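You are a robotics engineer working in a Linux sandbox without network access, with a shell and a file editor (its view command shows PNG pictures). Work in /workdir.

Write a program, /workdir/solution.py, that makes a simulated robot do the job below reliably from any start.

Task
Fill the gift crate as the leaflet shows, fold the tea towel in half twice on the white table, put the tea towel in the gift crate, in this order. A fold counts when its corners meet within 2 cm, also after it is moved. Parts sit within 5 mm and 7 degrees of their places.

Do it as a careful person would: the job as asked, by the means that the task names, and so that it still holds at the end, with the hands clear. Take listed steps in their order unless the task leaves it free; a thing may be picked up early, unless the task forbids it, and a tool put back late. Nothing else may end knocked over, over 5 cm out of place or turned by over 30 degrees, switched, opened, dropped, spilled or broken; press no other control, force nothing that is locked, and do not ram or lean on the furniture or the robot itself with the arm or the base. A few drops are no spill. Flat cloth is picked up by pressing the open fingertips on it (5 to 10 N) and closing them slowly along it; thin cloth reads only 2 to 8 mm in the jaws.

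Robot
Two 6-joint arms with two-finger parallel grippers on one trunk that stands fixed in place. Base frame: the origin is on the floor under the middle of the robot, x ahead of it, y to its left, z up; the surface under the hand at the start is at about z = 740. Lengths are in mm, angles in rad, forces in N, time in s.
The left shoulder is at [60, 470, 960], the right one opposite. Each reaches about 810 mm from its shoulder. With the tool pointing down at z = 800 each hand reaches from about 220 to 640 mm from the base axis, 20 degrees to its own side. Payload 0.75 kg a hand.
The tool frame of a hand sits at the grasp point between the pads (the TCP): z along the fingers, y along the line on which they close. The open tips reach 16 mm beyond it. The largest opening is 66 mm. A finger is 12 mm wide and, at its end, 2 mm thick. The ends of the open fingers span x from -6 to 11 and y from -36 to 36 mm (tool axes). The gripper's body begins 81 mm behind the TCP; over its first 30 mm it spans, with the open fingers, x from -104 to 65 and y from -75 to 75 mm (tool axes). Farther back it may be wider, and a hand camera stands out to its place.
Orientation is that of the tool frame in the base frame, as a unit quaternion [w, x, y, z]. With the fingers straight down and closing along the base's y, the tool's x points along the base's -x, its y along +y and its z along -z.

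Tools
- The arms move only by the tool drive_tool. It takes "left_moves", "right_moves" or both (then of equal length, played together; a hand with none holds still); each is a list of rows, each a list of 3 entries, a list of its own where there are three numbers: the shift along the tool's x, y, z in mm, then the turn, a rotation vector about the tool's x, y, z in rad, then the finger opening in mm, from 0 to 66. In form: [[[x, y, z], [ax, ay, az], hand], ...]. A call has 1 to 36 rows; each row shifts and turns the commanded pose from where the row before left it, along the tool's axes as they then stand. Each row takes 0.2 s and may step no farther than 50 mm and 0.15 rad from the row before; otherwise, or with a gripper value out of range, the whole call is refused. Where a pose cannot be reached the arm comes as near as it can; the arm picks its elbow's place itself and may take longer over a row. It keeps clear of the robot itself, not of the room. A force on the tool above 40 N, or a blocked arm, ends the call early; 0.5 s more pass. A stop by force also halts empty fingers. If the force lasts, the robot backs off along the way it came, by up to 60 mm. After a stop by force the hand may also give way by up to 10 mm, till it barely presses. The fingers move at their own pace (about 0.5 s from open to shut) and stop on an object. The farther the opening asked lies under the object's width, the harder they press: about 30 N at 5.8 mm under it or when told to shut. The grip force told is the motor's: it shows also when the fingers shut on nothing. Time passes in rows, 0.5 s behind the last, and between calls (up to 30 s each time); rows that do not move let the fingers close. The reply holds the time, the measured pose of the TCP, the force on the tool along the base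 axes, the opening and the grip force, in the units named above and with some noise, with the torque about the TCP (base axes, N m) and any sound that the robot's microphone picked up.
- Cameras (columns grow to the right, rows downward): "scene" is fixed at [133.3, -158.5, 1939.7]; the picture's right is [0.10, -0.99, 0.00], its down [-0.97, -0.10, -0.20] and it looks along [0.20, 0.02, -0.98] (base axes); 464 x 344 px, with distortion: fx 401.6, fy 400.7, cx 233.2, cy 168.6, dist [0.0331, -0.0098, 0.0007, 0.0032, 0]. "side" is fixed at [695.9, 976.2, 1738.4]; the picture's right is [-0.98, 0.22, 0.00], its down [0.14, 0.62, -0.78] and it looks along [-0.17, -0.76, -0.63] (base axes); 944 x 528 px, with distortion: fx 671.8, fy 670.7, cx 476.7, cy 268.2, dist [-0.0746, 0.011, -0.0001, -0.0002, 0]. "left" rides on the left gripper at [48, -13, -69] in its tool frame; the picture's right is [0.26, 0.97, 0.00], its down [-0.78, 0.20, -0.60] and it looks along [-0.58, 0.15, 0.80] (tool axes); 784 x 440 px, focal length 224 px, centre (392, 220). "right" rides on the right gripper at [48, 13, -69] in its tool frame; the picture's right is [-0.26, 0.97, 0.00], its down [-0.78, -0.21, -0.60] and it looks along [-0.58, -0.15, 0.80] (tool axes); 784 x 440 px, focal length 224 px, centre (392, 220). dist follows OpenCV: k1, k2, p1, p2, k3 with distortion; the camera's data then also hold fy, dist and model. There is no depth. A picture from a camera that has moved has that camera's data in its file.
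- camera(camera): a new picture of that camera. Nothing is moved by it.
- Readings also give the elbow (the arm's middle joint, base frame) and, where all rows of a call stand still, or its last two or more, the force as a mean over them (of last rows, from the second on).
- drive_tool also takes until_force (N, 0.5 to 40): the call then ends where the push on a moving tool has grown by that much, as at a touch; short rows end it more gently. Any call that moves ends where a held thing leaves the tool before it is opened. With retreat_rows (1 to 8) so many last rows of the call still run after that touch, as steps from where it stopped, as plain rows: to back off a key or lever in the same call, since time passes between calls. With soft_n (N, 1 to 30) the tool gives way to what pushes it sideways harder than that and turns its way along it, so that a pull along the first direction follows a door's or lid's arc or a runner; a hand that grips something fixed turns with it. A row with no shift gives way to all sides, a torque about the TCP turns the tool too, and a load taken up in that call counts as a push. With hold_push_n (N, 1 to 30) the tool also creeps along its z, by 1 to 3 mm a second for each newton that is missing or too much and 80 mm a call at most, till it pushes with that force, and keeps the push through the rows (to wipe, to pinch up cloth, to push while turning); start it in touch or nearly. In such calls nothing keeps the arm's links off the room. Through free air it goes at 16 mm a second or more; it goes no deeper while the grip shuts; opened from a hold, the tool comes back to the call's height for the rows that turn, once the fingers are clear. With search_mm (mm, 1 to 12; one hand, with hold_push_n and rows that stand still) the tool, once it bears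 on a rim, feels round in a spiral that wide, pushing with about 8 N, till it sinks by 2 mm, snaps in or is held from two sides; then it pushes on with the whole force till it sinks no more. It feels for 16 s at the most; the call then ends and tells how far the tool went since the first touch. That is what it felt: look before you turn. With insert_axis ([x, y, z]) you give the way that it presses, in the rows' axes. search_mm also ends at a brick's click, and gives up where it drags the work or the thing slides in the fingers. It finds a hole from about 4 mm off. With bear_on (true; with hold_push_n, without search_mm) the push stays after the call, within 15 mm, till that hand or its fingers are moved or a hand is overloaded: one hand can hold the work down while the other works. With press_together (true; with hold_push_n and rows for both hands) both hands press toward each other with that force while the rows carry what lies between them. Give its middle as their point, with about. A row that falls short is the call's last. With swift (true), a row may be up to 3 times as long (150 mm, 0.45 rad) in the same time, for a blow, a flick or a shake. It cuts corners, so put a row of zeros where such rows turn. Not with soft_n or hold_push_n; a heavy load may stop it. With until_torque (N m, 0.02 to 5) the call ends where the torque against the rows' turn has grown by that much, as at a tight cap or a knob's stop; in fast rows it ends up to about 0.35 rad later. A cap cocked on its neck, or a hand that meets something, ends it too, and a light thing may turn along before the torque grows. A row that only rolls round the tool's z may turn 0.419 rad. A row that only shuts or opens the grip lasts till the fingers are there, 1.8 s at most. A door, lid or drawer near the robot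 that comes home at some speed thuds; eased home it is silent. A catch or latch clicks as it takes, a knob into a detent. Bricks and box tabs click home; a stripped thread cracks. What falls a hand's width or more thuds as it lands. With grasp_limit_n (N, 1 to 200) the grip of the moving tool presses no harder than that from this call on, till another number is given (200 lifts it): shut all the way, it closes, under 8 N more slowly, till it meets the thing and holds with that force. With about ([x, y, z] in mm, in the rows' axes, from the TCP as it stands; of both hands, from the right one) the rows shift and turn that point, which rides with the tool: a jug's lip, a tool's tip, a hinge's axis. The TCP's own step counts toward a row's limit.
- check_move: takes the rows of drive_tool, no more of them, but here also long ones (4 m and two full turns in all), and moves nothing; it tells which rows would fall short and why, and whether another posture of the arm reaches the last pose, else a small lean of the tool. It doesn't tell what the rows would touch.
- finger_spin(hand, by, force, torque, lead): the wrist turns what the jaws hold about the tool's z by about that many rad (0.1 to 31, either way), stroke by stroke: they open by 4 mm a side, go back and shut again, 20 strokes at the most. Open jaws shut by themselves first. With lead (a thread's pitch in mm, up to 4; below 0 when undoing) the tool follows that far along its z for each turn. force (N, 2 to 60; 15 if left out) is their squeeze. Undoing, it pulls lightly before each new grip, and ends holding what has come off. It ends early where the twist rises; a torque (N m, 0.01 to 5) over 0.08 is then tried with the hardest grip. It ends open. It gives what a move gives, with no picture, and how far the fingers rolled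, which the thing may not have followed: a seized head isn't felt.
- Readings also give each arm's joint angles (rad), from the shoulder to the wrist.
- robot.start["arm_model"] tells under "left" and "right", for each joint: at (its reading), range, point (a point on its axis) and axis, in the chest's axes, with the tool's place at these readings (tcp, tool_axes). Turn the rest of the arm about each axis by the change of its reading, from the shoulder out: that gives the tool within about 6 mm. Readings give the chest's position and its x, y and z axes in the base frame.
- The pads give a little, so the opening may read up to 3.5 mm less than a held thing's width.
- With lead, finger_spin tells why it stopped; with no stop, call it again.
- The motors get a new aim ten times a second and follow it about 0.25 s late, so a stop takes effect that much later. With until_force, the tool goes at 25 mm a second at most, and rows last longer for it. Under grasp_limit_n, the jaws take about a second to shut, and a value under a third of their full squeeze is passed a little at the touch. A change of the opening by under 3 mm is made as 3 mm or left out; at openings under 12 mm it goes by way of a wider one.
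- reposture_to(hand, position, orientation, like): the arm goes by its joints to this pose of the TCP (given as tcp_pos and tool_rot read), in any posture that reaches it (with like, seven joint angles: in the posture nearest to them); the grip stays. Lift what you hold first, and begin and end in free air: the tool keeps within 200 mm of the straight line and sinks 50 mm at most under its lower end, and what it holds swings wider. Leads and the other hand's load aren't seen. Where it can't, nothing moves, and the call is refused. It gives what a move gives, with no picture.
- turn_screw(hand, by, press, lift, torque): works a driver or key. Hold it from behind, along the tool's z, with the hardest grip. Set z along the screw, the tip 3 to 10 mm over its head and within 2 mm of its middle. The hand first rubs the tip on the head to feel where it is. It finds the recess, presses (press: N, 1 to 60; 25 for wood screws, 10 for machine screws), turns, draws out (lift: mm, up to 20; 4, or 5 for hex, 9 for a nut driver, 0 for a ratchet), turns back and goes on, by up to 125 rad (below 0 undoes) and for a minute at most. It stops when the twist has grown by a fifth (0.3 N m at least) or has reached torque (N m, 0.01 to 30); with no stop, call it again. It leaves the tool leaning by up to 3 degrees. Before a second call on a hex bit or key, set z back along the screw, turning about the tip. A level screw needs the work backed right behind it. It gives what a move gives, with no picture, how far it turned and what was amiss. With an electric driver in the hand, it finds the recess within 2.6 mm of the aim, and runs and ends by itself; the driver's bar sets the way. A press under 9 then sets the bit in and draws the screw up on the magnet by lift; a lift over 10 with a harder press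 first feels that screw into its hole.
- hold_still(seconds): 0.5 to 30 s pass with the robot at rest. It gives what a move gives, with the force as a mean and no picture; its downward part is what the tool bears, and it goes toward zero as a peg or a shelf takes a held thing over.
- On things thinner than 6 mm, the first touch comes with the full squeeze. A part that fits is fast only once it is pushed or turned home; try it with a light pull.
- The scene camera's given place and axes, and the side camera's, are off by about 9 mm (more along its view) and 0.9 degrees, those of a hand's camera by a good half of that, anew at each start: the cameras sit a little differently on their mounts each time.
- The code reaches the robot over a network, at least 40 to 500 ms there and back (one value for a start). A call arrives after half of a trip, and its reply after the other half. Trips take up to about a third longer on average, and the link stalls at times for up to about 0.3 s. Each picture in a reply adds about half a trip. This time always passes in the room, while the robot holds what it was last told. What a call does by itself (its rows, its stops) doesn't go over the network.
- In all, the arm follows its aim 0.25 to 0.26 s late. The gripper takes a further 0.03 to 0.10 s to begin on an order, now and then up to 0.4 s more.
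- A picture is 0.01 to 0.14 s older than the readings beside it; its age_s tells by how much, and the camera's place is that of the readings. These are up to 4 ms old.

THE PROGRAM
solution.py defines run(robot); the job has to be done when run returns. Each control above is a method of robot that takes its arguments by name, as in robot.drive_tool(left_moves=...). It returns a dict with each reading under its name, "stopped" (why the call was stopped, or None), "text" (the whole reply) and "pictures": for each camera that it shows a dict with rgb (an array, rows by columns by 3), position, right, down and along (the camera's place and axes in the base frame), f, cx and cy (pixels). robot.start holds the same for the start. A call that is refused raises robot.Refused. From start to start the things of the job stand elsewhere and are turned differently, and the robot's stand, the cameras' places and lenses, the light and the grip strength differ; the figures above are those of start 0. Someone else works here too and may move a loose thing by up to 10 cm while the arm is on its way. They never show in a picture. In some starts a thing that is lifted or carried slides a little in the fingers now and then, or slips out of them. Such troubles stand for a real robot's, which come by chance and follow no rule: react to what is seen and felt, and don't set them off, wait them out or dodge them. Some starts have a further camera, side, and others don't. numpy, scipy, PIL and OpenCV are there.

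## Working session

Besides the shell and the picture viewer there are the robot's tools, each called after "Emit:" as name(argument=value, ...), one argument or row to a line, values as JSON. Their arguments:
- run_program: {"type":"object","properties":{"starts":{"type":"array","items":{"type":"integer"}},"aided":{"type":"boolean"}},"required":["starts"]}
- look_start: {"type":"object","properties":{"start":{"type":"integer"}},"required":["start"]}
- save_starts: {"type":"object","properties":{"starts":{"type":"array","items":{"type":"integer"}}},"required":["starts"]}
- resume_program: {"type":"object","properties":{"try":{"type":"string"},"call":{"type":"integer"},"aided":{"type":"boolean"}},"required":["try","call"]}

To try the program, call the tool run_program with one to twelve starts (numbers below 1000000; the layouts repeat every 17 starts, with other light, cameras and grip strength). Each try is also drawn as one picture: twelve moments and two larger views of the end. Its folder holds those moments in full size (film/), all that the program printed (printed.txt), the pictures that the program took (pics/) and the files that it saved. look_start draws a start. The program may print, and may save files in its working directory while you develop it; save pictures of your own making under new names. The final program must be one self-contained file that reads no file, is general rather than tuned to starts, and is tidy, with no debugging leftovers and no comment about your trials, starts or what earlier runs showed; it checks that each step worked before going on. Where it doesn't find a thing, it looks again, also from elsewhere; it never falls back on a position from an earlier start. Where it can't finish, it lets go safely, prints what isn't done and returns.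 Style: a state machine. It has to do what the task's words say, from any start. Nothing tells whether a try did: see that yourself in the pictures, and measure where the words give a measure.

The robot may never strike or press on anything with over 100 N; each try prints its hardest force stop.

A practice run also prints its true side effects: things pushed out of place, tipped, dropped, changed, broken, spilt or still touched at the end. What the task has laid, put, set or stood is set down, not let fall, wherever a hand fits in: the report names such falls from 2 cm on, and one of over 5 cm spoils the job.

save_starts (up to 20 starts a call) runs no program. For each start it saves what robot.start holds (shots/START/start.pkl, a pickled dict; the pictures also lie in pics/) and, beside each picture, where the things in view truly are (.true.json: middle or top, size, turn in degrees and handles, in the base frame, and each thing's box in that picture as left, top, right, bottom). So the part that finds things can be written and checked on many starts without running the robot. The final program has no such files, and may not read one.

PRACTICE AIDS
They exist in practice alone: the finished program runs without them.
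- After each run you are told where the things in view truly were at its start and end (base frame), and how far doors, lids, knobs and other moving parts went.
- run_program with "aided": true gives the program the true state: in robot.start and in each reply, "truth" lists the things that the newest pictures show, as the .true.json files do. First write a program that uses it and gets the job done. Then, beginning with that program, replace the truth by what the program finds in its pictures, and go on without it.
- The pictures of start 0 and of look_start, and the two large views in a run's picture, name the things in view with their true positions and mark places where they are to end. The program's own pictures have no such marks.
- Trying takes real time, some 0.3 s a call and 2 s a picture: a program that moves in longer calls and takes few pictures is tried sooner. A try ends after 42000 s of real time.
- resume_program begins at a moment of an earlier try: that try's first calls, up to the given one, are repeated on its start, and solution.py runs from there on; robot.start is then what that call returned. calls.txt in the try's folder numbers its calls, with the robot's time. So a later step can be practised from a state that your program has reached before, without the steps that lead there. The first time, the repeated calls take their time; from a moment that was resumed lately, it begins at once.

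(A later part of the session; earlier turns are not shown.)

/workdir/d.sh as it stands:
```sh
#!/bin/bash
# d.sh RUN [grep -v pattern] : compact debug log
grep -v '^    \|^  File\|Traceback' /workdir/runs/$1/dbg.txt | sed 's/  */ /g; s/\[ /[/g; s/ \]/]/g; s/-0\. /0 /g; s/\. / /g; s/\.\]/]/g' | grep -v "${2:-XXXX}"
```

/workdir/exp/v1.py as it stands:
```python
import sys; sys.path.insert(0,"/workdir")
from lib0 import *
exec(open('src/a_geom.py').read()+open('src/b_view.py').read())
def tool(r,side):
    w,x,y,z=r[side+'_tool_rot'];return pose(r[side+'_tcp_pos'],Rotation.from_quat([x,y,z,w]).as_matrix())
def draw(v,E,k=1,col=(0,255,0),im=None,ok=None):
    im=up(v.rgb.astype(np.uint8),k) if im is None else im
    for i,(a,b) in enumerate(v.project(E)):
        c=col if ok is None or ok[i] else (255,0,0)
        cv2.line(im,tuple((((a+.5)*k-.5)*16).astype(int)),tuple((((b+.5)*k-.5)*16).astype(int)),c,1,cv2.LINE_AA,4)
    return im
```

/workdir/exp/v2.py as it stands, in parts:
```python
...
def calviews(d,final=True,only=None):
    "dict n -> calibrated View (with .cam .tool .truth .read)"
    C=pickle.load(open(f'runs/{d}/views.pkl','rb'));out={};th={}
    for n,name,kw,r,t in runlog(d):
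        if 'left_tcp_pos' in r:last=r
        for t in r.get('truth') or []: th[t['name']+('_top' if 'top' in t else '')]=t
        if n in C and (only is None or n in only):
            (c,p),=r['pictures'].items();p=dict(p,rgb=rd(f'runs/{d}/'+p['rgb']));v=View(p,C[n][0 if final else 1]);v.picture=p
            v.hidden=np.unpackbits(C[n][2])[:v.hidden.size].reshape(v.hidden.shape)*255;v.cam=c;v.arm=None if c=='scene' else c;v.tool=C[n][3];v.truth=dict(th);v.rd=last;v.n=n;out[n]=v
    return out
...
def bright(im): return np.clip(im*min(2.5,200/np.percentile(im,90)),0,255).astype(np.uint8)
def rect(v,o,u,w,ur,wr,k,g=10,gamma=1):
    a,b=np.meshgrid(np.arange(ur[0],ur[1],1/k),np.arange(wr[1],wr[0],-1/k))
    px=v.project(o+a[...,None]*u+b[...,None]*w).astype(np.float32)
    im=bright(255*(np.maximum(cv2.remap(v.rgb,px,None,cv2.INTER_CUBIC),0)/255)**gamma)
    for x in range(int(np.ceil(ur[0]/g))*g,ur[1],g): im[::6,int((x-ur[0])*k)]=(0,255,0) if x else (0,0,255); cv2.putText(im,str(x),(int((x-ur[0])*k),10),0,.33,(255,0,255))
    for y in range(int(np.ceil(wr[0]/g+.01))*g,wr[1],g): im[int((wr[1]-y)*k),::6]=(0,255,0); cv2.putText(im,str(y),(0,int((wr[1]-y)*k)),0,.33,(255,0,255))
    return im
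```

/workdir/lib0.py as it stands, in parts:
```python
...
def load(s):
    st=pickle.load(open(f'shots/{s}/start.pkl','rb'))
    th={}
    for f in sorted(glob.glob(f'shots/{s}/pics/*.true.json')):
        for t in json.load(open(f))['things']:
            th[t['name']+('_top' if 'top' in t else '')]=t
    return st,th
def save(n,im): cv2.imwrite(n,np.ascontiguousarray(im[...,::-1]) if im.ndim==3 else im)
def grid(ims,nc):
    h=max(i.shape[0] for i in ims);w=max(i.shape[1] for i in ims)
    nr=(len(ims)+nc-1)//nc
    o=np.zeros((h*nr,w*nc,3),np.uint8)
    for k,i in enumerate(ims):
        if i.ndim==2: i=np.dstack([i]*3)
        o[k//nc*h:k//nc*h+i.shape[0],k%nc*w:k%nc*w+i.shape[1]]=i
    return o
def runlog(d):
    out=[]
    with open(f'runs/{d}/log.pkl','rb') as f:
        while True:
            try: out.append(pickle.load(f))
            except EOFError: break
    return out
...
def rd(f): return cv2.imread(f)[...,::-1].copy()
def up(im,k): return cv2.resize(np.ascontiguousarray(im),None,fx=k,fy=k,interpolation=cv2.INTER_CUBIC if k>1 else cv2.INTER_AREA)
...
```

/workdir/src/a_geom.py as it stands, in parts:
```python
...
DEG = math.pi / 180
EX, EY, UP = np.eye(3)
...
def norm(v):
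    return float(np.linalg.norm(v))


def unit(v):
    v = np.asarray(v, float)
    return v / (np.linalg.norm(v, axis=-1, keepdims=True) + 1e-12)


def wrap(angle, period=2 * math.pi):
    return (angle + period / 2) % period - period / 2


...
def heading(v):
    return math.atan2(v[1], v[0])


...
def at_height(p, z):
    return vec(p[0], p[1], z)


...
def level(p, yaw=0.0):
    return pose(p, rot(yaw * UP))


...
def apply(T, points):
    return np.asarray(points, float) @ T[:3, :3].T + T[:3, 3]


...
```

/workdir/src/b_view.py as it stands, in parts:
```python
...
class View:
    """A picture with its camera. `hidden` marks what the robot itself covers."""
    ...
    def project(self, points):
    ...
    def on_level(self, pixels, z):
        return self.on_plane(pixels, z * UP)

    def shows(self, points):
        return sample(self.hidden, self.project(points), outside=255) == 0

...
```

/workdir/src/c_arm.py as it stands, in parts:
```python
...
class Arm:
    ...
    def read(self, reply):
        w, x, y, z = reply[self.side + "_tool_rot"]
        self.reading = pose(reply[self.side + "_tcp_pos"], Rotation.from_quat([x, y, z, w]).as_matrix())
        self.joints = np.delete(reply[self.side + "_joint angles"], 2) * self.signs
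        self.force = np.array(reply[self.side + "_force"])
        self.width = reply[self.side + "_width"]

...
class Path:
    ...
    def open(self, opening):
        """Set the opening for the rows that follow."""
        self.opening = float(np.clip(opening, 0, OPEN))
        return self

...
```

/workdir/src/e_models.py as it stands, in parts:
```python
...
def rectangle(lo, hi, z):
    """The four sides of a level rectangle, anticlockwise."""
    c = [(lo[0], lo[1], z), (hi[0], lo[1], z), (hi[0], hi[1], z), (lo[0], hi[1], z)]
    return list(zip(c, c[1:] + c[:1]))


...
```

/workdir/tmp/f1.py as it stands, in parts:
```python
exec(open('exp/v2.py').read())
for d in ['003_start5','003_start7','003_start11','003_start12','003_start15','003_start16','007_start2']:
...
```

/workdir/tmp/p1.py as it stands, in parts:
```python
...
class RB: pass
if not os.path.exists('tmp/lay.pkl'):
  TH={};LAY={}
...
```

View /workdir/start0/pics/000_side.png

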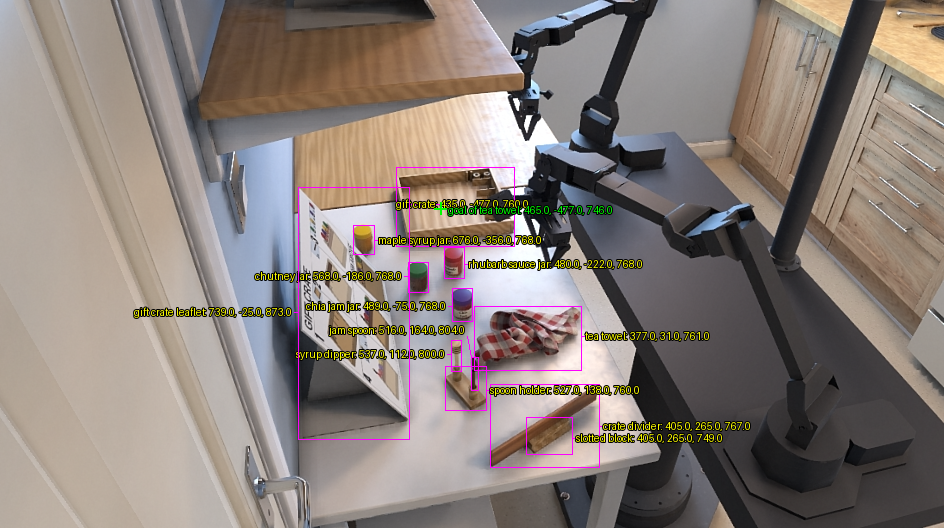

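```bash
cd /workdir && ls runs && cat exp/aid.py exp/e1.py exp/e2.py | head -120; python3 -c "
from lib0 import *
st,th=load(0)
for k,v in th.items(): print(k,v)
" | cut -c1-700
```

```text
002_start0
003_start11
003_start12
003_start15
003_start16
003_start5
003_start7
004_start12
004_start13
005_start20
005_start22
005_start23
005_start24
005_start26
005_start29
005_start31
005_start34
006_start20
007_start2
007_start7
008_start11
008_start2
008_start7
009_start2
009_start4
009_start7
009_start9

def g6(g): return np.r_[g[:3], g[3:] / DEG].round(1)
def calib(rig, robot):
    c = robot.truth['gift crate']; C = pose(at_height(c['centre'], 740), rot(c['yaw'] * DEG * UP))
    mark = rig.survey.landmark(C)
    rig.survey.add([mark], lambda e: e / vec(.4, .4, .005))
    for k, (dy, lean, z) in enumerate([(0, 0.2, 960), (0.7, 0.5, 930), (-0.7, 0.0, 950)]):
        ps = []
        for a in rig.arms:
            if a is rig.right:
                y = heading(C[:3, 3] - a.shoulder); T = pose(at_height(C[:3, 3] - toward(y + dy) * (60 + lean * 150), z), downward(y + dy, lean))
            else:
                T = pose((400 - 100 * dy, 160, z), downward(-1.5 + dy * .7, lean * .6))
            ps.append(Path(a).swing(T))
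        rig.run(*ps)
        for a in rig.arms:
            v = rig.look(a); rig.seat_camera(v)
            f = CRATE.fit(v, mark.pose, 7, .06 if k == 0 else .03, pose(a.pose[:3, 3])); dbg(a.side, f.count, f.share, g6(f.x))
            if f.share > .7: rig.sighted(v, mark, f)
    return mark
def corners(robot): return np.array(robot.truth['tea towel']['own_corners'])
def tips(p, R): return pose(np.array(p, float) - R @ TIP, R)

def run(robot):
    b = Bot(robot); th = robot.truth; rng = np.random.default_rng(1)
    for a in (b.L, b.R): print(gap(a.fk(a.joints), a.reading), a.ik(a.reading) - a.joints)
    c = np.array(th['gift crate']['centre'])
    park = {b.L: pose((330, 420, 1000), downward(0)), b.R: pose((300, -600, 1000), downward(0))}
    def rep(a, T, tag):
        g = gap(T, a.reading); print(tag, robot.n, robot.now, a.side, g[:3], g[3:] / DEG, a.force, flush=True)
    b.play({b.L: b.swing(b.L, park[b.L])})
    for a, n in ((b.R, 16), (b.L, 8)):
        k = 0
        for tries in range(20000):
            yaw = heading(c - a.shoulder) + rng.uniform(-1.6, 1.6)
            R = downward(yaw, rng.uniform(-0.2, 0.7), heading(c - a.shoulder) + rng.uniform(-.6, .6))
            T = pose(at_height(c + rng.uniform(-220, 220, 3), rng.uniform(860, 980)), R)
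            if T[0, 3] > 560 or T[0,3] < 250: continue
            q = a.ik(T, 15)
            if q is None or q[4] < 0.4 or (k and norm(q - a.joints) > 1.5): continue
            d = unit(apply(inv(T), c) - vec(48, 0, -69))
            if d @ unit(vec(-0.4, 0, 0.9)) < 0.95: continue
            b.play({a: b.swing(a, T, step=70, turn=0.3)}, swift=True); rep(a, T, 'swing')
            if k % 4 == 0:
                b.pic(a.side)
                q = a.ik(T)
                b.play({a: [(a.fk(q + s * vec(.6,.6,.8,1,1,1) * DEG), 66) for s in (1.5, -1.2, 0.9, -0.6, 0.3, 0)]}); rep(a, T, ' dither')
            if k % 4 == 1:
                for i in range(3):
                    b.play({a: [(nudged(a.command, gap(a.reading, T)), 66)]}); rep(a, T, ' corr')
            b.pic(a.side); k += 1
            if k == n: break
        b.pic('scene')
        b.play({a: b.swing(a, pose((400, a.shoulder[1]*0.2, 900), downward(heading(vec(400,0,0)-a.shoulder))), step=70, turn=0.3)}, swift=True)
        for w in (66, 44, 20, 0):
            r = b.play({a: [(a.command, w)]}); print(a.width, robot.n); b.pic(a.side)
        lf = th.get('gift crate leaflet')
        if lf:
            for dy in ((-140, -10) if a is b.R else (140,)):
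                p = np.array(lf['centre']) + vec(-115, dy, -20)
                T = pose(p, downward(heading(p - a.shoulder) * 0.7, 58 * DEG))
                if a.ik(T) is not None:
                    b.play({a: b.swing(a, T, 66)}); b.pic(a.side); print('leaflet', robot.n)
        b.play({a: b.swing(a, shifted(a.command, vec(-60,0,60)))}, swift=True)
        b.play({a: b.swing(a, park[a], 66, step=70, turn=0.3)}, swift=True)
    b.pic('scene'); b.pic('side')
    print(robot.check_move(left_moves=[[[0,0,0],[0,0,0],66]])['text'])
    print(robot.check_move(left_moves=[[[-900,0,0],[0,0,0],66]])['text'])

def run(robot):
    rig = Rig(robot); L, R = rig.arms
    calib(rig, robot)
    for a in rig.arms: dbg(a.error / np.where(ARM_SPREAD < 1, DEG, 1))
    for i in range(8):
        r = robot.hold_still(seconds=0.5); R.read(r); dbg('still', g6(gap(R.command, R.reading)), R.force)
    c = corners(robot); mid = np.array(robot.truth['tea towel']['centre'])
    k = 0; d = unit(at_height(mid - c[k], 0)); p = at_height(c[k] + d * 15, 740)
    y = heading(p - L.shoulder); Rg = downward(y + wrap(heading(d) - y, math.pi), 0.45, y)
    rig.run(Path(L).open(35).swing(tips(p + 60 * UP, Rg)), Path(R).swing(pose((380, -250, 950), downward(1.5, 0.6))))
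    rig.settle(L); rig.look(L); dbg(L.force)
    rig.run(Path(L).line(tips(p + 8 * UP, Rg))); dbg(apply(L.pose, TIP) - p, L.force)
    for z in (4, 0, -3, -6):
        rig.run(Path(L).line(tips(p + z * UP, Rg))); dbg(z, apply(L.pose, TIP) - p, L.force)
    rig.look(L)
    P = Path(L)
    for w in (26, 18, 10, 0, 0): P.open(w).wait(1)
    rig.run(P); dbg('width', L.width, L.force); rig.look(L)
    dbg(rig.run(Path(L).by(vec(-40, 0, 120), 25)), L.width); rig.look(L)
    dbg(rig.run(Path(L).line(tips((430, 90, 1210), downward(-0.8, 1.3)), 30)), L.width)
    for a in (L, R, None): rig.look(a)
    robot.camera(camera='side'); dbg(robot.truth['tea towel'], apply(L.pose, TIP))
gift crate {'name': 'gift crate', 'centre': [435.0, -477.0, 760.0], 'size': [266.0, 266.0, 40.0], 'yaw': 89.0, 'tilt': 0, 'foot_top_z': [740.0, 780.0], 'box': [396, 167, 514, 246]}
crate divider {'name': 'crate divider', 'centre': [405.0, 265.0, 767.0], 'size': [248.0, 6.0, 42.0], 'yaw': -156.0, 'tilt': 0, 'foot_top_z': [746.0, 788.0], 'box': [490, 384, 599, 467]}
rhubarb sauce jar {'name': 'rhubarb sauce jar', 'centre': [480.0, -222.0, 768.0], 'size': [45.0, 45.0, 57.0], 'yaw': 139.0, 'tilt': 0, 'foot_top_z': [740.0, 797.0], 'box': [444, 247, 464, 278]}
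chia jam jar {'name': 'chia jam jar', 'centre': [489.0, -75.0, 768.0], 'size': [45.0, 45.0, 57.0], 'yaw': 174.0, 'tilt': 0, 'foot_top_z': [740.0, 797.0], 'box': [452, 288, 472, 321]}
maple syrup jar {'name': 'maple syrup jar', 'centre': [676.0, -356.0, 768.0], 'size': [45.0, 45.0, 57.0], 'yaw': -68.0, 'tilt': 0, 'foot_top_z': [740.0, 797.0], 'box': [353, 225, 374, 254]}
chutney jar {'name': 'chutney jar', 'centre': [568.0, -186.0, 768.0], 'size': [45.0, 45.0, 57.0], 'yaw': 53.0, 'tilt': 0, 'foot_top_z': [740.0, 797.0], 'box': [408, 262, 428, 292]}
jam spoon {'name': 'jam spoon', 'centre': [516.0, 164.0, 804.0], 'size': [21.0, 7.0, 104.0], 'yaw': -68.0, 'tilt': 0, 'foot_top_z': [752.0, 856.0], 'box': [471, 357, 478, 390]}
syrup dipper {'name': 'syrup dipper', 'centre': [537.0, 112.0, 800.0], 'size': [19.0, 19.0, 97.0], 'yaw': -68.0, 'tilt': 0, 'foot_top_z': [752.0, 849.0], 'box': [451, 340, 461, 371]}
tea towel {'name': 'tea towel', 'centre': [377.0, 31.0, 761.0], 'corners': [[270.0, 46.0, 748.0], [241.0, -18.0, 741.0], [440.0, -16.0, 774.0], [485.0, 92.0, 754.0]], 'top_z': 800.0, 'own_corners': [[489.0, 39.0, 741.0], [388.0, 41.0, 741.0], [265.0, -34.0, 741.0], [336.0, 56.0, 791.0]], 'lies_open': 0.18, 'box': [474, 306, 581, 370]}
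white table_top {'name': 'white table', 'top': [530.0, -100.0, 740.0], 'size': [890.0, 620.0], 'yaw': 90.0}
gift crate_top {'name': 'gift crate', 'top': [465.0, -477.0, 746.0], 'size': [246.0, 186.0], 'yaw': -91.0}
spoon holder {'name': 'spoon holder', 'centre': [527.0, 138.0, 760.0], 'size': [90.0, 36.0, 40.0], 'yaw': -68.0, 'tilt': 0, 'foot_top_z': [740.0, 780.0], 'box': [445, 366, 486, 410]}
slotted block {'name': 'slotted block', 'centre': [405.0, 265.0, 749.0], 'size': [44.0, 90.0, 18.0], 'yaw': -66.0, 'tilt': 0, 'foot_top_z': [740.0, 758.0], 'box': [526, 417, 572, 454]}
gift crate leaflet {'name': 'gift crate leaflet', 'centre': [739.0, -25.0, 873.0], 'size': [420.0, 193.0, 265.0], 'yaw': -90.0, 'tilt': 0, 'foot_top_z': [740.0, 1005.0], 'box': [298, 187, 409, 439]}
```

```bash
cd /workdir && cat exp/e3.py exp/e4.py; ls runs/005_start22/im runs/006_start20/im; ./d.sh 005_start22 | tail -8 | cut -c1-400; python3 - <<'E'
from lib0 import *
ims=[]
for r in sorted(glob.glob('runs/00[456]*')):
    f=sorted(glob.glob(r+'/im/*side.png'))
    if len(f)>1: ims.append(up(rd(f[-1])[:,200:750],0.6))
save('tmp/a.png',grid(ims,4))
E
```

```text
def run(robot):
    rig = Rig(robot); L, R = rig.arms
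    rig.run(*[Path(a).swing(pose((270, a.outward * 720, 1000), downward(-a.outward * 0.3))) for a in rig.arms])
    rig.look()
    rig.run(Path(L).swing(pose((370, 330, 980), downward(0.0, -0.1))), Path(R).swing(pose((400, -330, 1000), downward(0.2))))
    rig.look(L); rig.look(R)
    mark = calib(rig, robot)
    th = robot.truth
    d = th['crate divider']; c = np.array(d['centre']); y = wrap(d['yaw'] * DEG, math.pi)
    rig.run(Path(L).swing(tips(c - toward(y) * 100 + 80 * UP, downward(y, 0.4))), Path(R).swing(pose((500, -100, 950), downward(0.5, 0.15))))
    rig.look(L); rig.look(R)
    for k, (u, j) in enumerate((('jam spoon', 'maple syrup jar'), ('syrup dipper', 'rhubarb sauce jar'))):
        c = np.array(th[u]['centre']); y = heading(c - L.shoulder); p = np.array(th[j]['centre']); y2 = heading(p - R.shoulder)
        rig.run(Path(L).swing(tips(at_height(c, 865) - toward(y) * 45, downward(y, 0.6))), Path(R).swing(tips(at_height(p, 840) - toward(y2) * 25, downward(y2, 0.5))))
        rig.look(L); rig.look(R)

def run(robot):
    rig = Rig(robot); L, R = rig.arms
    mark = calib(rig, robot)
    for k, (y, w) in enumerate(((0.4, 66), (0.4 + math.pi / 2, 66), (0.4 + math.pi / 2, 7), (0.4 - math.pi / 2, 20))):
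        rig.run(Path(L).swing(pose((330, 70, 1060), downward(0.4 - math.pi / 2, 1.25))), Path(R).open(w).swing(pose((420, -140, 890), downward(y))).wait(2))
        rig.look(L); rig.look(R)
runs/005_start22/im:
000_left.png
000_right.png
000_scene.png
000_side.png

runs/006_start20/im:
000_left.png
000_right.png
000_scene.png
000_side.png
002_left.png
003_right.png
005_left.png
006_right.png
008_left.png
009_right.png
011_left.png
012_right.png
014_left.png
015_right.png
017_left.png
018_right.png
020_left.png
021_right.pnggrep: /workdir/runs/005_start22/dbg.txt: No such file or directory
```

View /workdir/tmp/a.png

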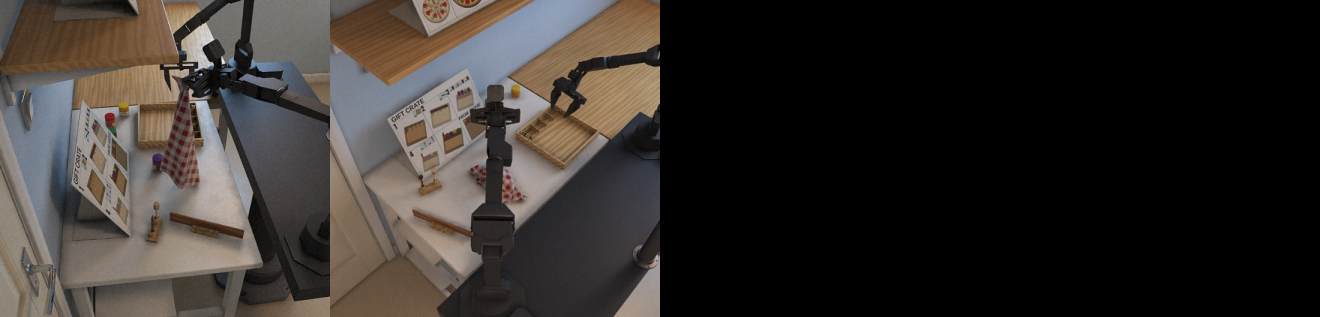

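```bash
cd /workdir && python3 - <<'E'
exec(open('exp/v2.py').read())
ims=[]
for s in range(12):
    st,th=load(s); t=th['tea towel']
    v=View(st['pictures']['left'])
    c=np.array(t['centre'])
    k=1.05
    a,b=np.meshgrid(np.arange(130,-130,-1/k),np.arange(170,-170,-1/k))
    P=np.stack([c[0]+b,c[1]+a,np.full(a.shape,745.)],-1)
    im=bright(cv2.remap(v.rgb,v.project(P).astype(np.float32),None,cv2.INTER_CUBIC))
    for i,p in enumerate(t['own_corners']):
        q=v.on_level(v.project(p),745)
        cv2.putText(im,str(i),(int((130-(q[1]-c[1]))*k)-4,int((170-(q[0]-c[0]))*k)+4),0,.45,(0,0,255) if p[2]>750 else (0,160,0),2)
    ims.append(im)
save('tmp/a.png',grid(ims,6))
E
```

```text
(no output)
```

View /workdir/tmp/a.png

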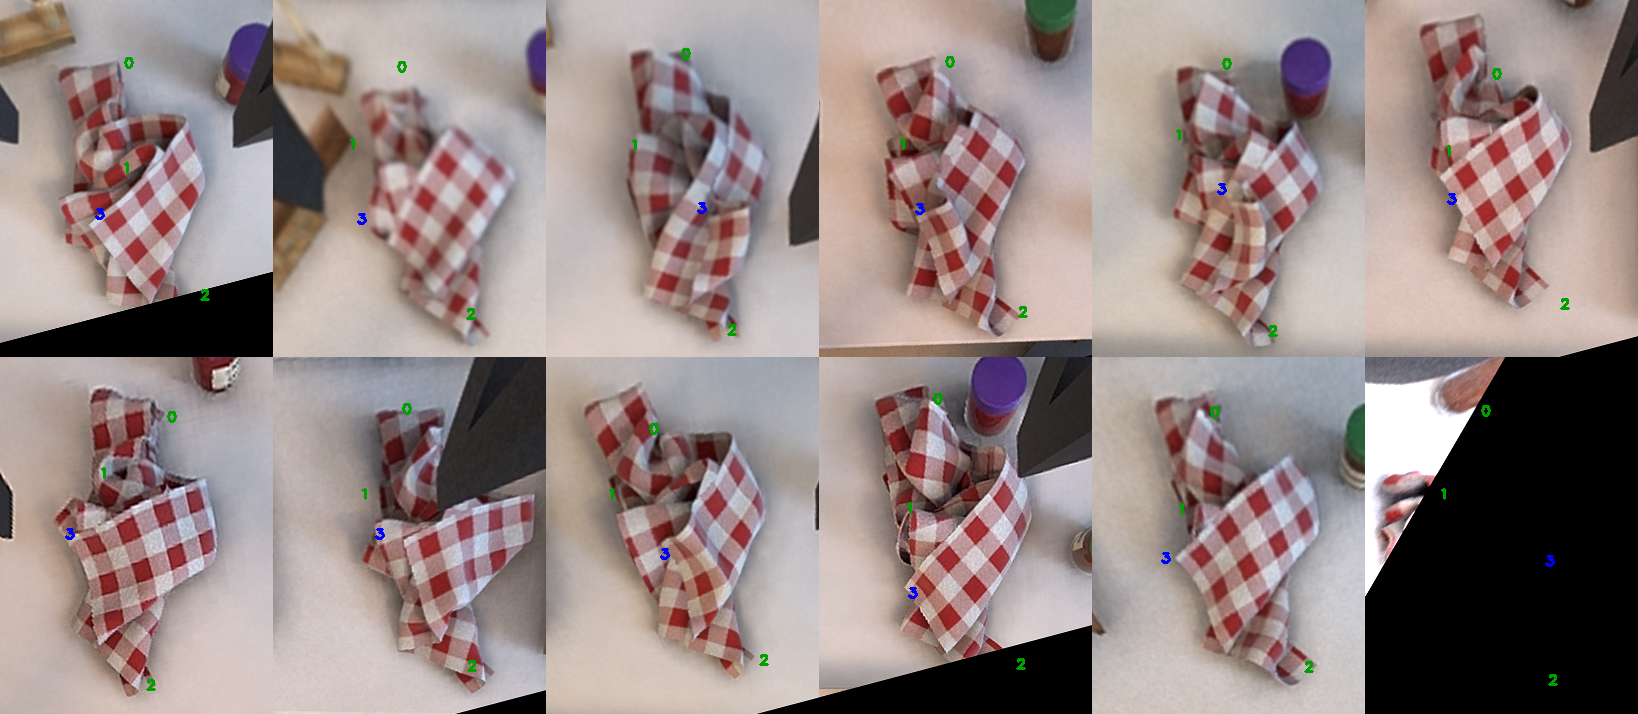

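```bash
cd /workdir
python3 - <<'E'
exec(open('exp/v2.py').read())
ims=[]
for s in range(17):
    st,th=load(s); t=th['gift crate leaflet']
    v=View(st['pictures']['scene'])
    if s%2==0: ims.append(bright(v.rgb[:200,40:424]))
for r in ['009_start2','009_start4','009_start7','009_start9']:
    V=calviews(r)
    print(r,[(n,v.cam[0]) for n,v in V.items()][:14])
    for n,v in list(V.items())[:1]:
        t=v.truth['gift crate leaflet'];T=level(at_height(t['centre'],740),(t['yaw']+90)*DEG)
        ims.append(rect(v,apply(T,(-96,0,0)),-T[:3,1],T[:3,:3]@unit((.51,0,1)),(-240,240),(-30,320),.8,50))
save('tmp/a.png',grid(ims,4))
E
```

```text
Traceback (most recent call last):
  File "<stdin>", line 4, in <module>
KeyError: 'gift crate leaflet'
```

View /workdir/tmp/a.png

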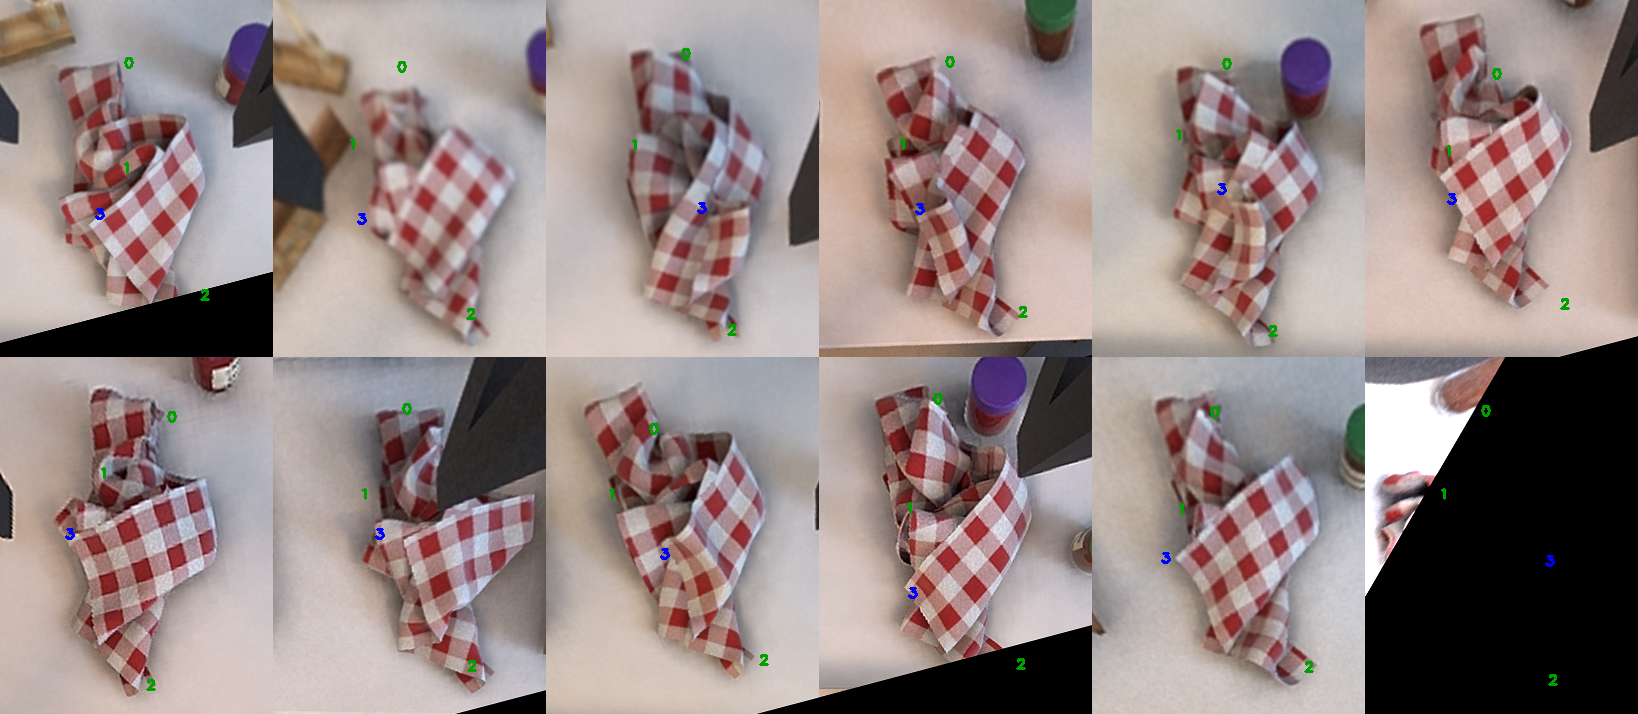

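```bash
cd /workdir && rm tmp/a.png; python3 - <<'E'
exec(open('exp/v2.py').read())
ims=[]
for s in range(17):
    st,th=load(s)
    v=View(st['pictures']['scene'])
    if 'gift crate leaflet' not in th or s in (0,3,12,13): print(s,'gift crate leaflet' in th,end=';');ims.append(bright(v.rgb[:270,40:424]))
ims=ims[:8]
for r in ['009_start2','009_start4','009_start7','009_start9']:
    V=calviews(r,only=range(12))
    for n,v in list(V.items())[:1]:
        t=v.truth['gift crate leaflet'];T=level(at_height(t['centre'],740),(t['yaw']+90)*DEG)
        ims.append(rect(v,apply(T,(-96,0,0)),-T[:3,1],T[:3,:3]@unit((.51,0,1)),(-240,240),(-30,320),.8,50))
save('tmp/a.png',grid(ims,4))
E
```

```text
0 True;1 False;2 False;3 False;4 False;6 False;10 False;11 False;12 True;13 False;14 False;Traceback (most recent call last):
  File "<stdin>", line 11, in <module>
KeyError: 'gift crate leaflet'
```

View /workdir/tmp/a.png

```text
The path /workdir/tmp/a.png does not exist. Please provide a valid path.
```

```bash
cd /workdir && python3 - <<'E'
exec(open('exp/v2.py').read())
ims=[];LF={}
for s in range(20):
    st,th=load(s)
    if 'gift crate leaflet' in th: LF[s%17]=th['gift crate leaflet']
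    v=View(st['pictures']['scene'])
    if s in (0,1,2,3,6,10,12,13): ims.append(bright(v.rgb[:270,40:424]))
for r in glob.glob('runs/*/log.pkl'):
    d=r.split('/')[1]
    for n,name,kw,x,t in runlog(d):
        for t in x.get('truth') or []:
            if t['name']=='gift crate leaflet': LF.setdefault(int(d.split('start')[1])%17,t)
print({k:(v['centre'][:2],v['yaw']) for k,v in sorted(LF.items())}); pickle.dump(LF,open('tmp/leaf.pkl','wb'))
for r in ['009_start2','009_start4','009_start7','009_start9']:
    V=calviews(r,only=range(12));t=LF.get(int(r[9:]))
    if t:
      for n,v in list(V.items())[:1]:
        T=level(at_height(t['centre'],740),(t['yaw']+90)*DEG)
        ims.append(rect(v,apply(T,(-96,0,0)),-T[:3,1],T[:3,:3]@unit((.51,0,1)),(-240,240),(-30,320),.8,50))
save('tmp/a.png',grid(ims,4))
E
```

```text
{0: ([739.0, -25.0], -90.0), 2: ([770.0, 111.0], -90.0), 3: ([768.0, 121.0], -90.0), 4: ([722.0, 34.0], -96.0), 5: ([739.0, 75.0], -90.0), 6: ([786.0, 121.0], -90.0), 7: ([709.0, -4.0], -90.0), 8: ([734.0, 36.0], -90.0), 9: ([724.0, 132.0], -92.0), 11: ([783.0, 142.0], -90.0), 12: ([707.0, 86.0], -92.0), 13: ([739.0, 75.0], -90.0), 14: ([786.0, 64.0], -93.0), 15: ([739.0, 69.0], -92.0), 16: ([725.0, -51.0], -88.0)}
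```

View /workdir/tmp/a.png

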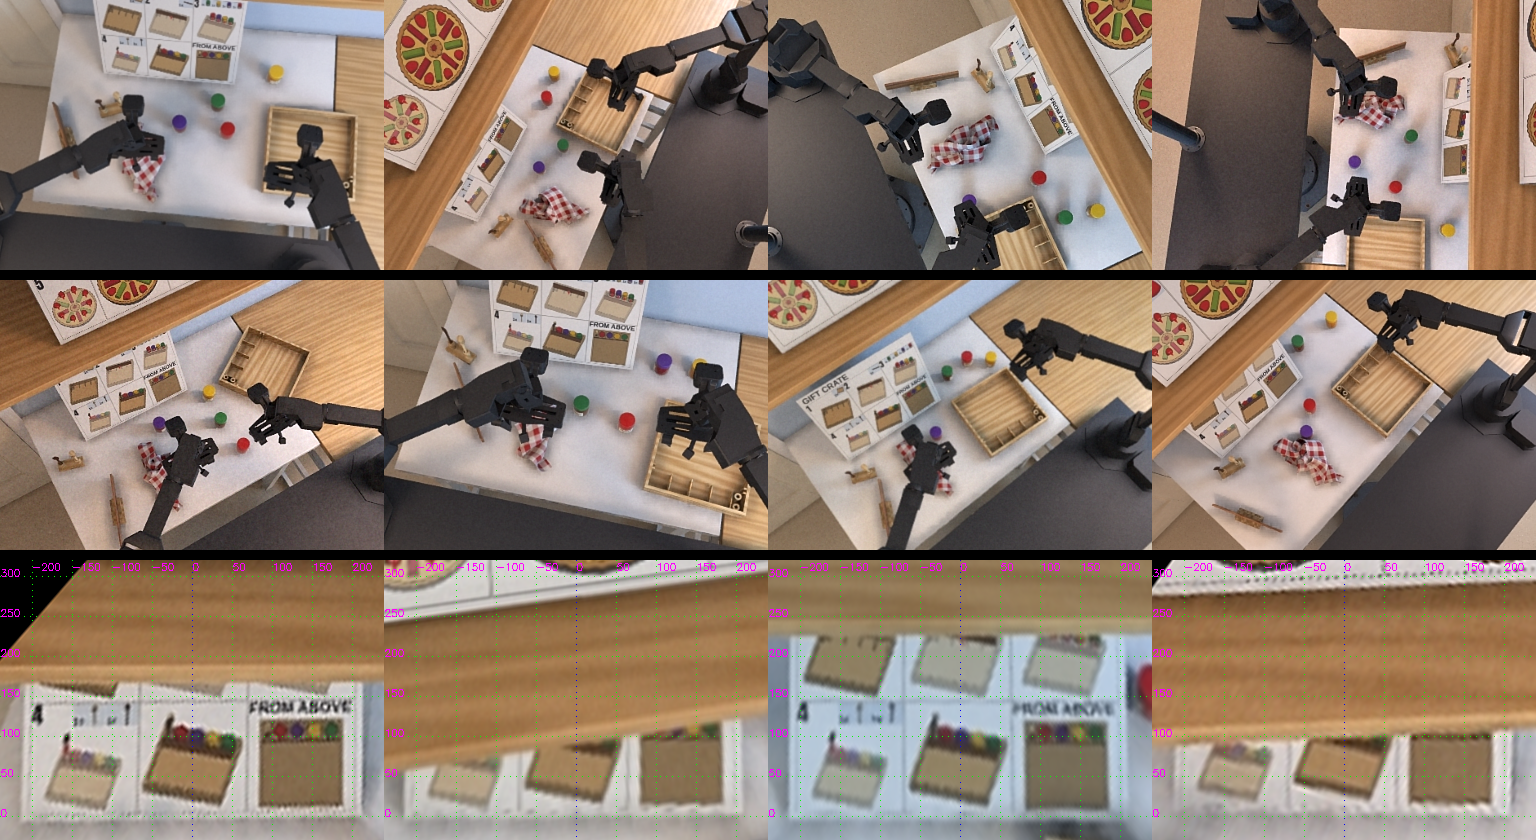

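```bash
cd /workdir && python3 - <<'E'
exec(open('exp/v2.py').read())
ims=[]
for r in ['009_start2','009_start4','009_start7','009_start9']:
    V=calviews(r);c=[]
    for n,v in V.items():
        t=v.truth.get('jam spoon')
        if not t or v.cam=='scene':continue
        p=np.array(t['centre'])+30*UP;d=norm(p-v.eye)
        if d<230 and v.shows(p[None])[0] and (p-v.eye)@v.T[:3,2]>0:
            h=unit(np.cross(p-v.eye,UP));ang=wrap(heading(p-v.eye)/DEG-t['yaw'],360)
            im=rect(v,p-82*UP,h,UP,(-25,25),(35,125),3.6,20,.6);cv2.putText(im,'%s:%d a%d e%d'%(r[9:],n,ang,math.asin((v.eye-p)[2]/d)/DEG),(0,318),0,.45,(255,255,0));c.append((d,im))
    ims+=[i for d,i in sorted(c,key=lambda x:x[0])[:4]]
save('tmp/a.png',grid(ims,8))
E
```

```text
(no output)
```

View /workdir/tmp/a.png

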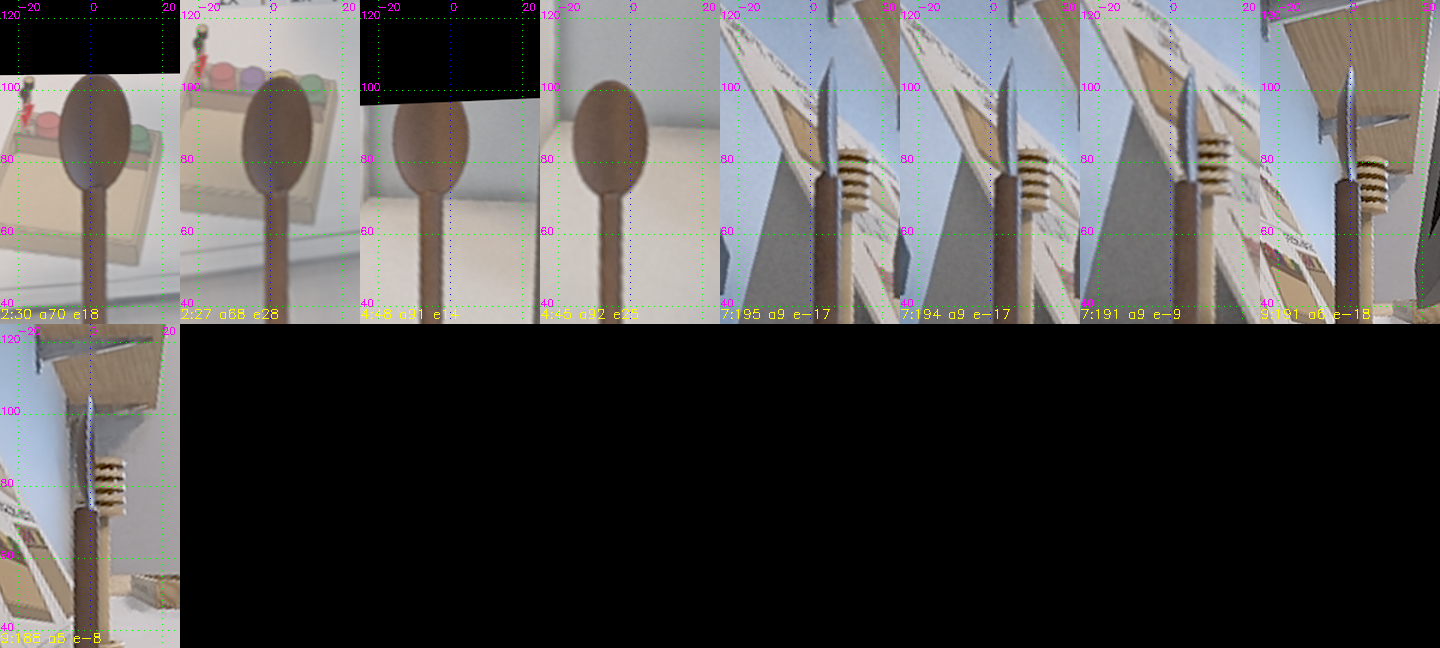

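```bash
cd /workdir && cat tmp/p1.py; cat > tmp/plan.py <<'E'
exec(open('exp/v2.py').read())
LAY=pickle.load(open('tmp/lay.pkl','rb'));LF=pickle.load(open('tmp/leaf.pkl','rb'))
K=.27
def px(P): P=np.asarray(P,float); return np.round(np.stack([(500-P[...,1])*K,(850-P[...,0])*K],-1)).astype(np.int32)
def poly(im,T,lo,hi,c,fill=True):
    q=px(apply(T,[a for a,b in rectangle(lo,hi,0)]))
    cv2.fillPoly(im,[q],c) if fill else cv2.polylines(im,[q],True,c)
def plan(s):
    st,th=load(s);L=LAY[s];im=np.full((int(700*K),int(960*K),3),90,np.uint8)
    t=th['white table_top'];poly(im,level(t['top'],t['yaw']*DEG),(-445,-310),(445,310),(255,255,255))
    poly(im,L['C'],(-133,-133),(133,133),(200,160,90));poly(im,L['C'],(-133,68),(133,133),(150,60,60));poly(im,L['C'],(-133,68),(-90,133),(0,0,0))
    poly(im,L['B'],(-45,-22),(45,22),(0,130,0));poly(im,L['H'],(-45,-18),(45,18),(0,0,200))
    if s in LF: poly(im,level(LF[s]['centre'],LF[s]['yaw']*DEG),(-210,-96),(210,96),(160,160,220))
    cv2.putText(im,str(s),(2,12),0,.45,(255,0,0));cv2.circle(im,tuple(px([400,0]).tolist()),2,(255,0,255));return im
E
python3 - <<'E'
exec(open('tmp/plan.py').read())
print(LAY[0].keys() if hasattr(LAY[0],'keys') else type(LAY[0]),[load(s)[1]['white table_top']['yaw'] for s in range(17)])
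save('tmp/a.png',grid([plan(s) for s in range(17)],6))
E
```

```text
exec(open('exp/v2.py').read())
import time,os
JN={'red jar':'rhubarb sauce jar','purple jar':'chia jam jar','yellow jar':'maple syrup jar','green jar':'chutney jar'}
class RB: pass
if not os.path.exists('tmp/lay.pkl'):
  TH={};LAY={}
  for s in range(20): TH.setdefault(s%17,{}).update(load(s)[1])
  for s in range(17):
    r=RB();r.start,_=load(s);rig=Rig(r);v=rig.view(None,r.start['pictures']['scene']);th=TH[s];C=tpose(th['gift crate'])
    if 'spoon holder' in th: H=tpose(th['spoon holder'])
    else:
      f=find_holder(v,(400,50),(800,520));g=find_jar(v,'green',(240,-600),(800,300));H=level(at_height(f.pose[:3,3]-g.pose[:3,3]+th['chutney jar']['centre'],740),heading(f.pose[:3,0]))
    LAY[s]=dict(C=C,H=H,B=tpose(th['crate divider']),**{k:tpose(th[n]) for k,n in JN.items()})
  pickle.dump(LAY,open('tmp/lay.pkl','wb'))
LAY=pickle.load(open('tmp/lay.pkl','rb'))
r=RB();r.start,_=load(0);rig=Rig(r);L,R=rig.arms
def gs(g): return '%d/%d/w%d'%(apply(g.tool,TIP)[2] if abs(g.tool[0,3])<30 else g.tool[0,3],round(math.acos(-g.tool[2,2])/DEG),g.width)
for s,l in LAY.items():
    parts=leaflet_parts();t0=time.time();out=[]
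    for p in parts: p.pose=l['B']@IN_BLOCK if p.name=='divider' else l['H']@IN_HOLDER[p.name] if p.name in IN_HOLDER else l[p.name]
    for p in parts:
        def obs(T): return [(ROOM,pose()),(LEAFLET,pose(EX*max(LEAFLET_FOOT,T[0,3]+40))),(CRATE,l['C']),(BLOCK,l['B']),(HOLDER,l['H'])]+[(q.model,q.pose) for q in parts if q is not p]
        G=l['C']@p.home;pl=accesses(R,p,G,obs(G),True);pk=accesses(R,p,p.pose,obs(p.pose),False)
        d=cheapest([(a[0]+b[0],a[1]) for a in pk for b in pl if a[1] is b[1]])
        if d[0]<99: out.append('%.1f %s'%(d[0],gs(d[1])))
        else:
            pk=accesses(L,p,p.pose,obs(p.pose),False)
            if 'jar' in p.name: out.append('relay %.1f %.1f'%(cheapest(pk)[0],cheapest(pl)[0]))
            else:
                h=handover(p,L,pk,R,pl);out.append('FAIL %d %d'%(len(pk),len(pl)) if h[0]>99 else '%.1f %s>%s'%(h[0],gs(h[1][1]),gs(h[2][1])))
        p.pose=G
    print(s,' | '.join(out),round(time.time()-t0,1))
dict_keys(['C', 'H', 'B', 'red jar', 'purple jar', 'yellow jar', 'green jar']) [90.0, 90.0, 90.0, 90.0, 90.0, 90.0, 90.0, 90.0, 90.0, 90.0, 90.0, 90.0, 90.0, 90.0, 90.0, 90.0, 90.0]
```

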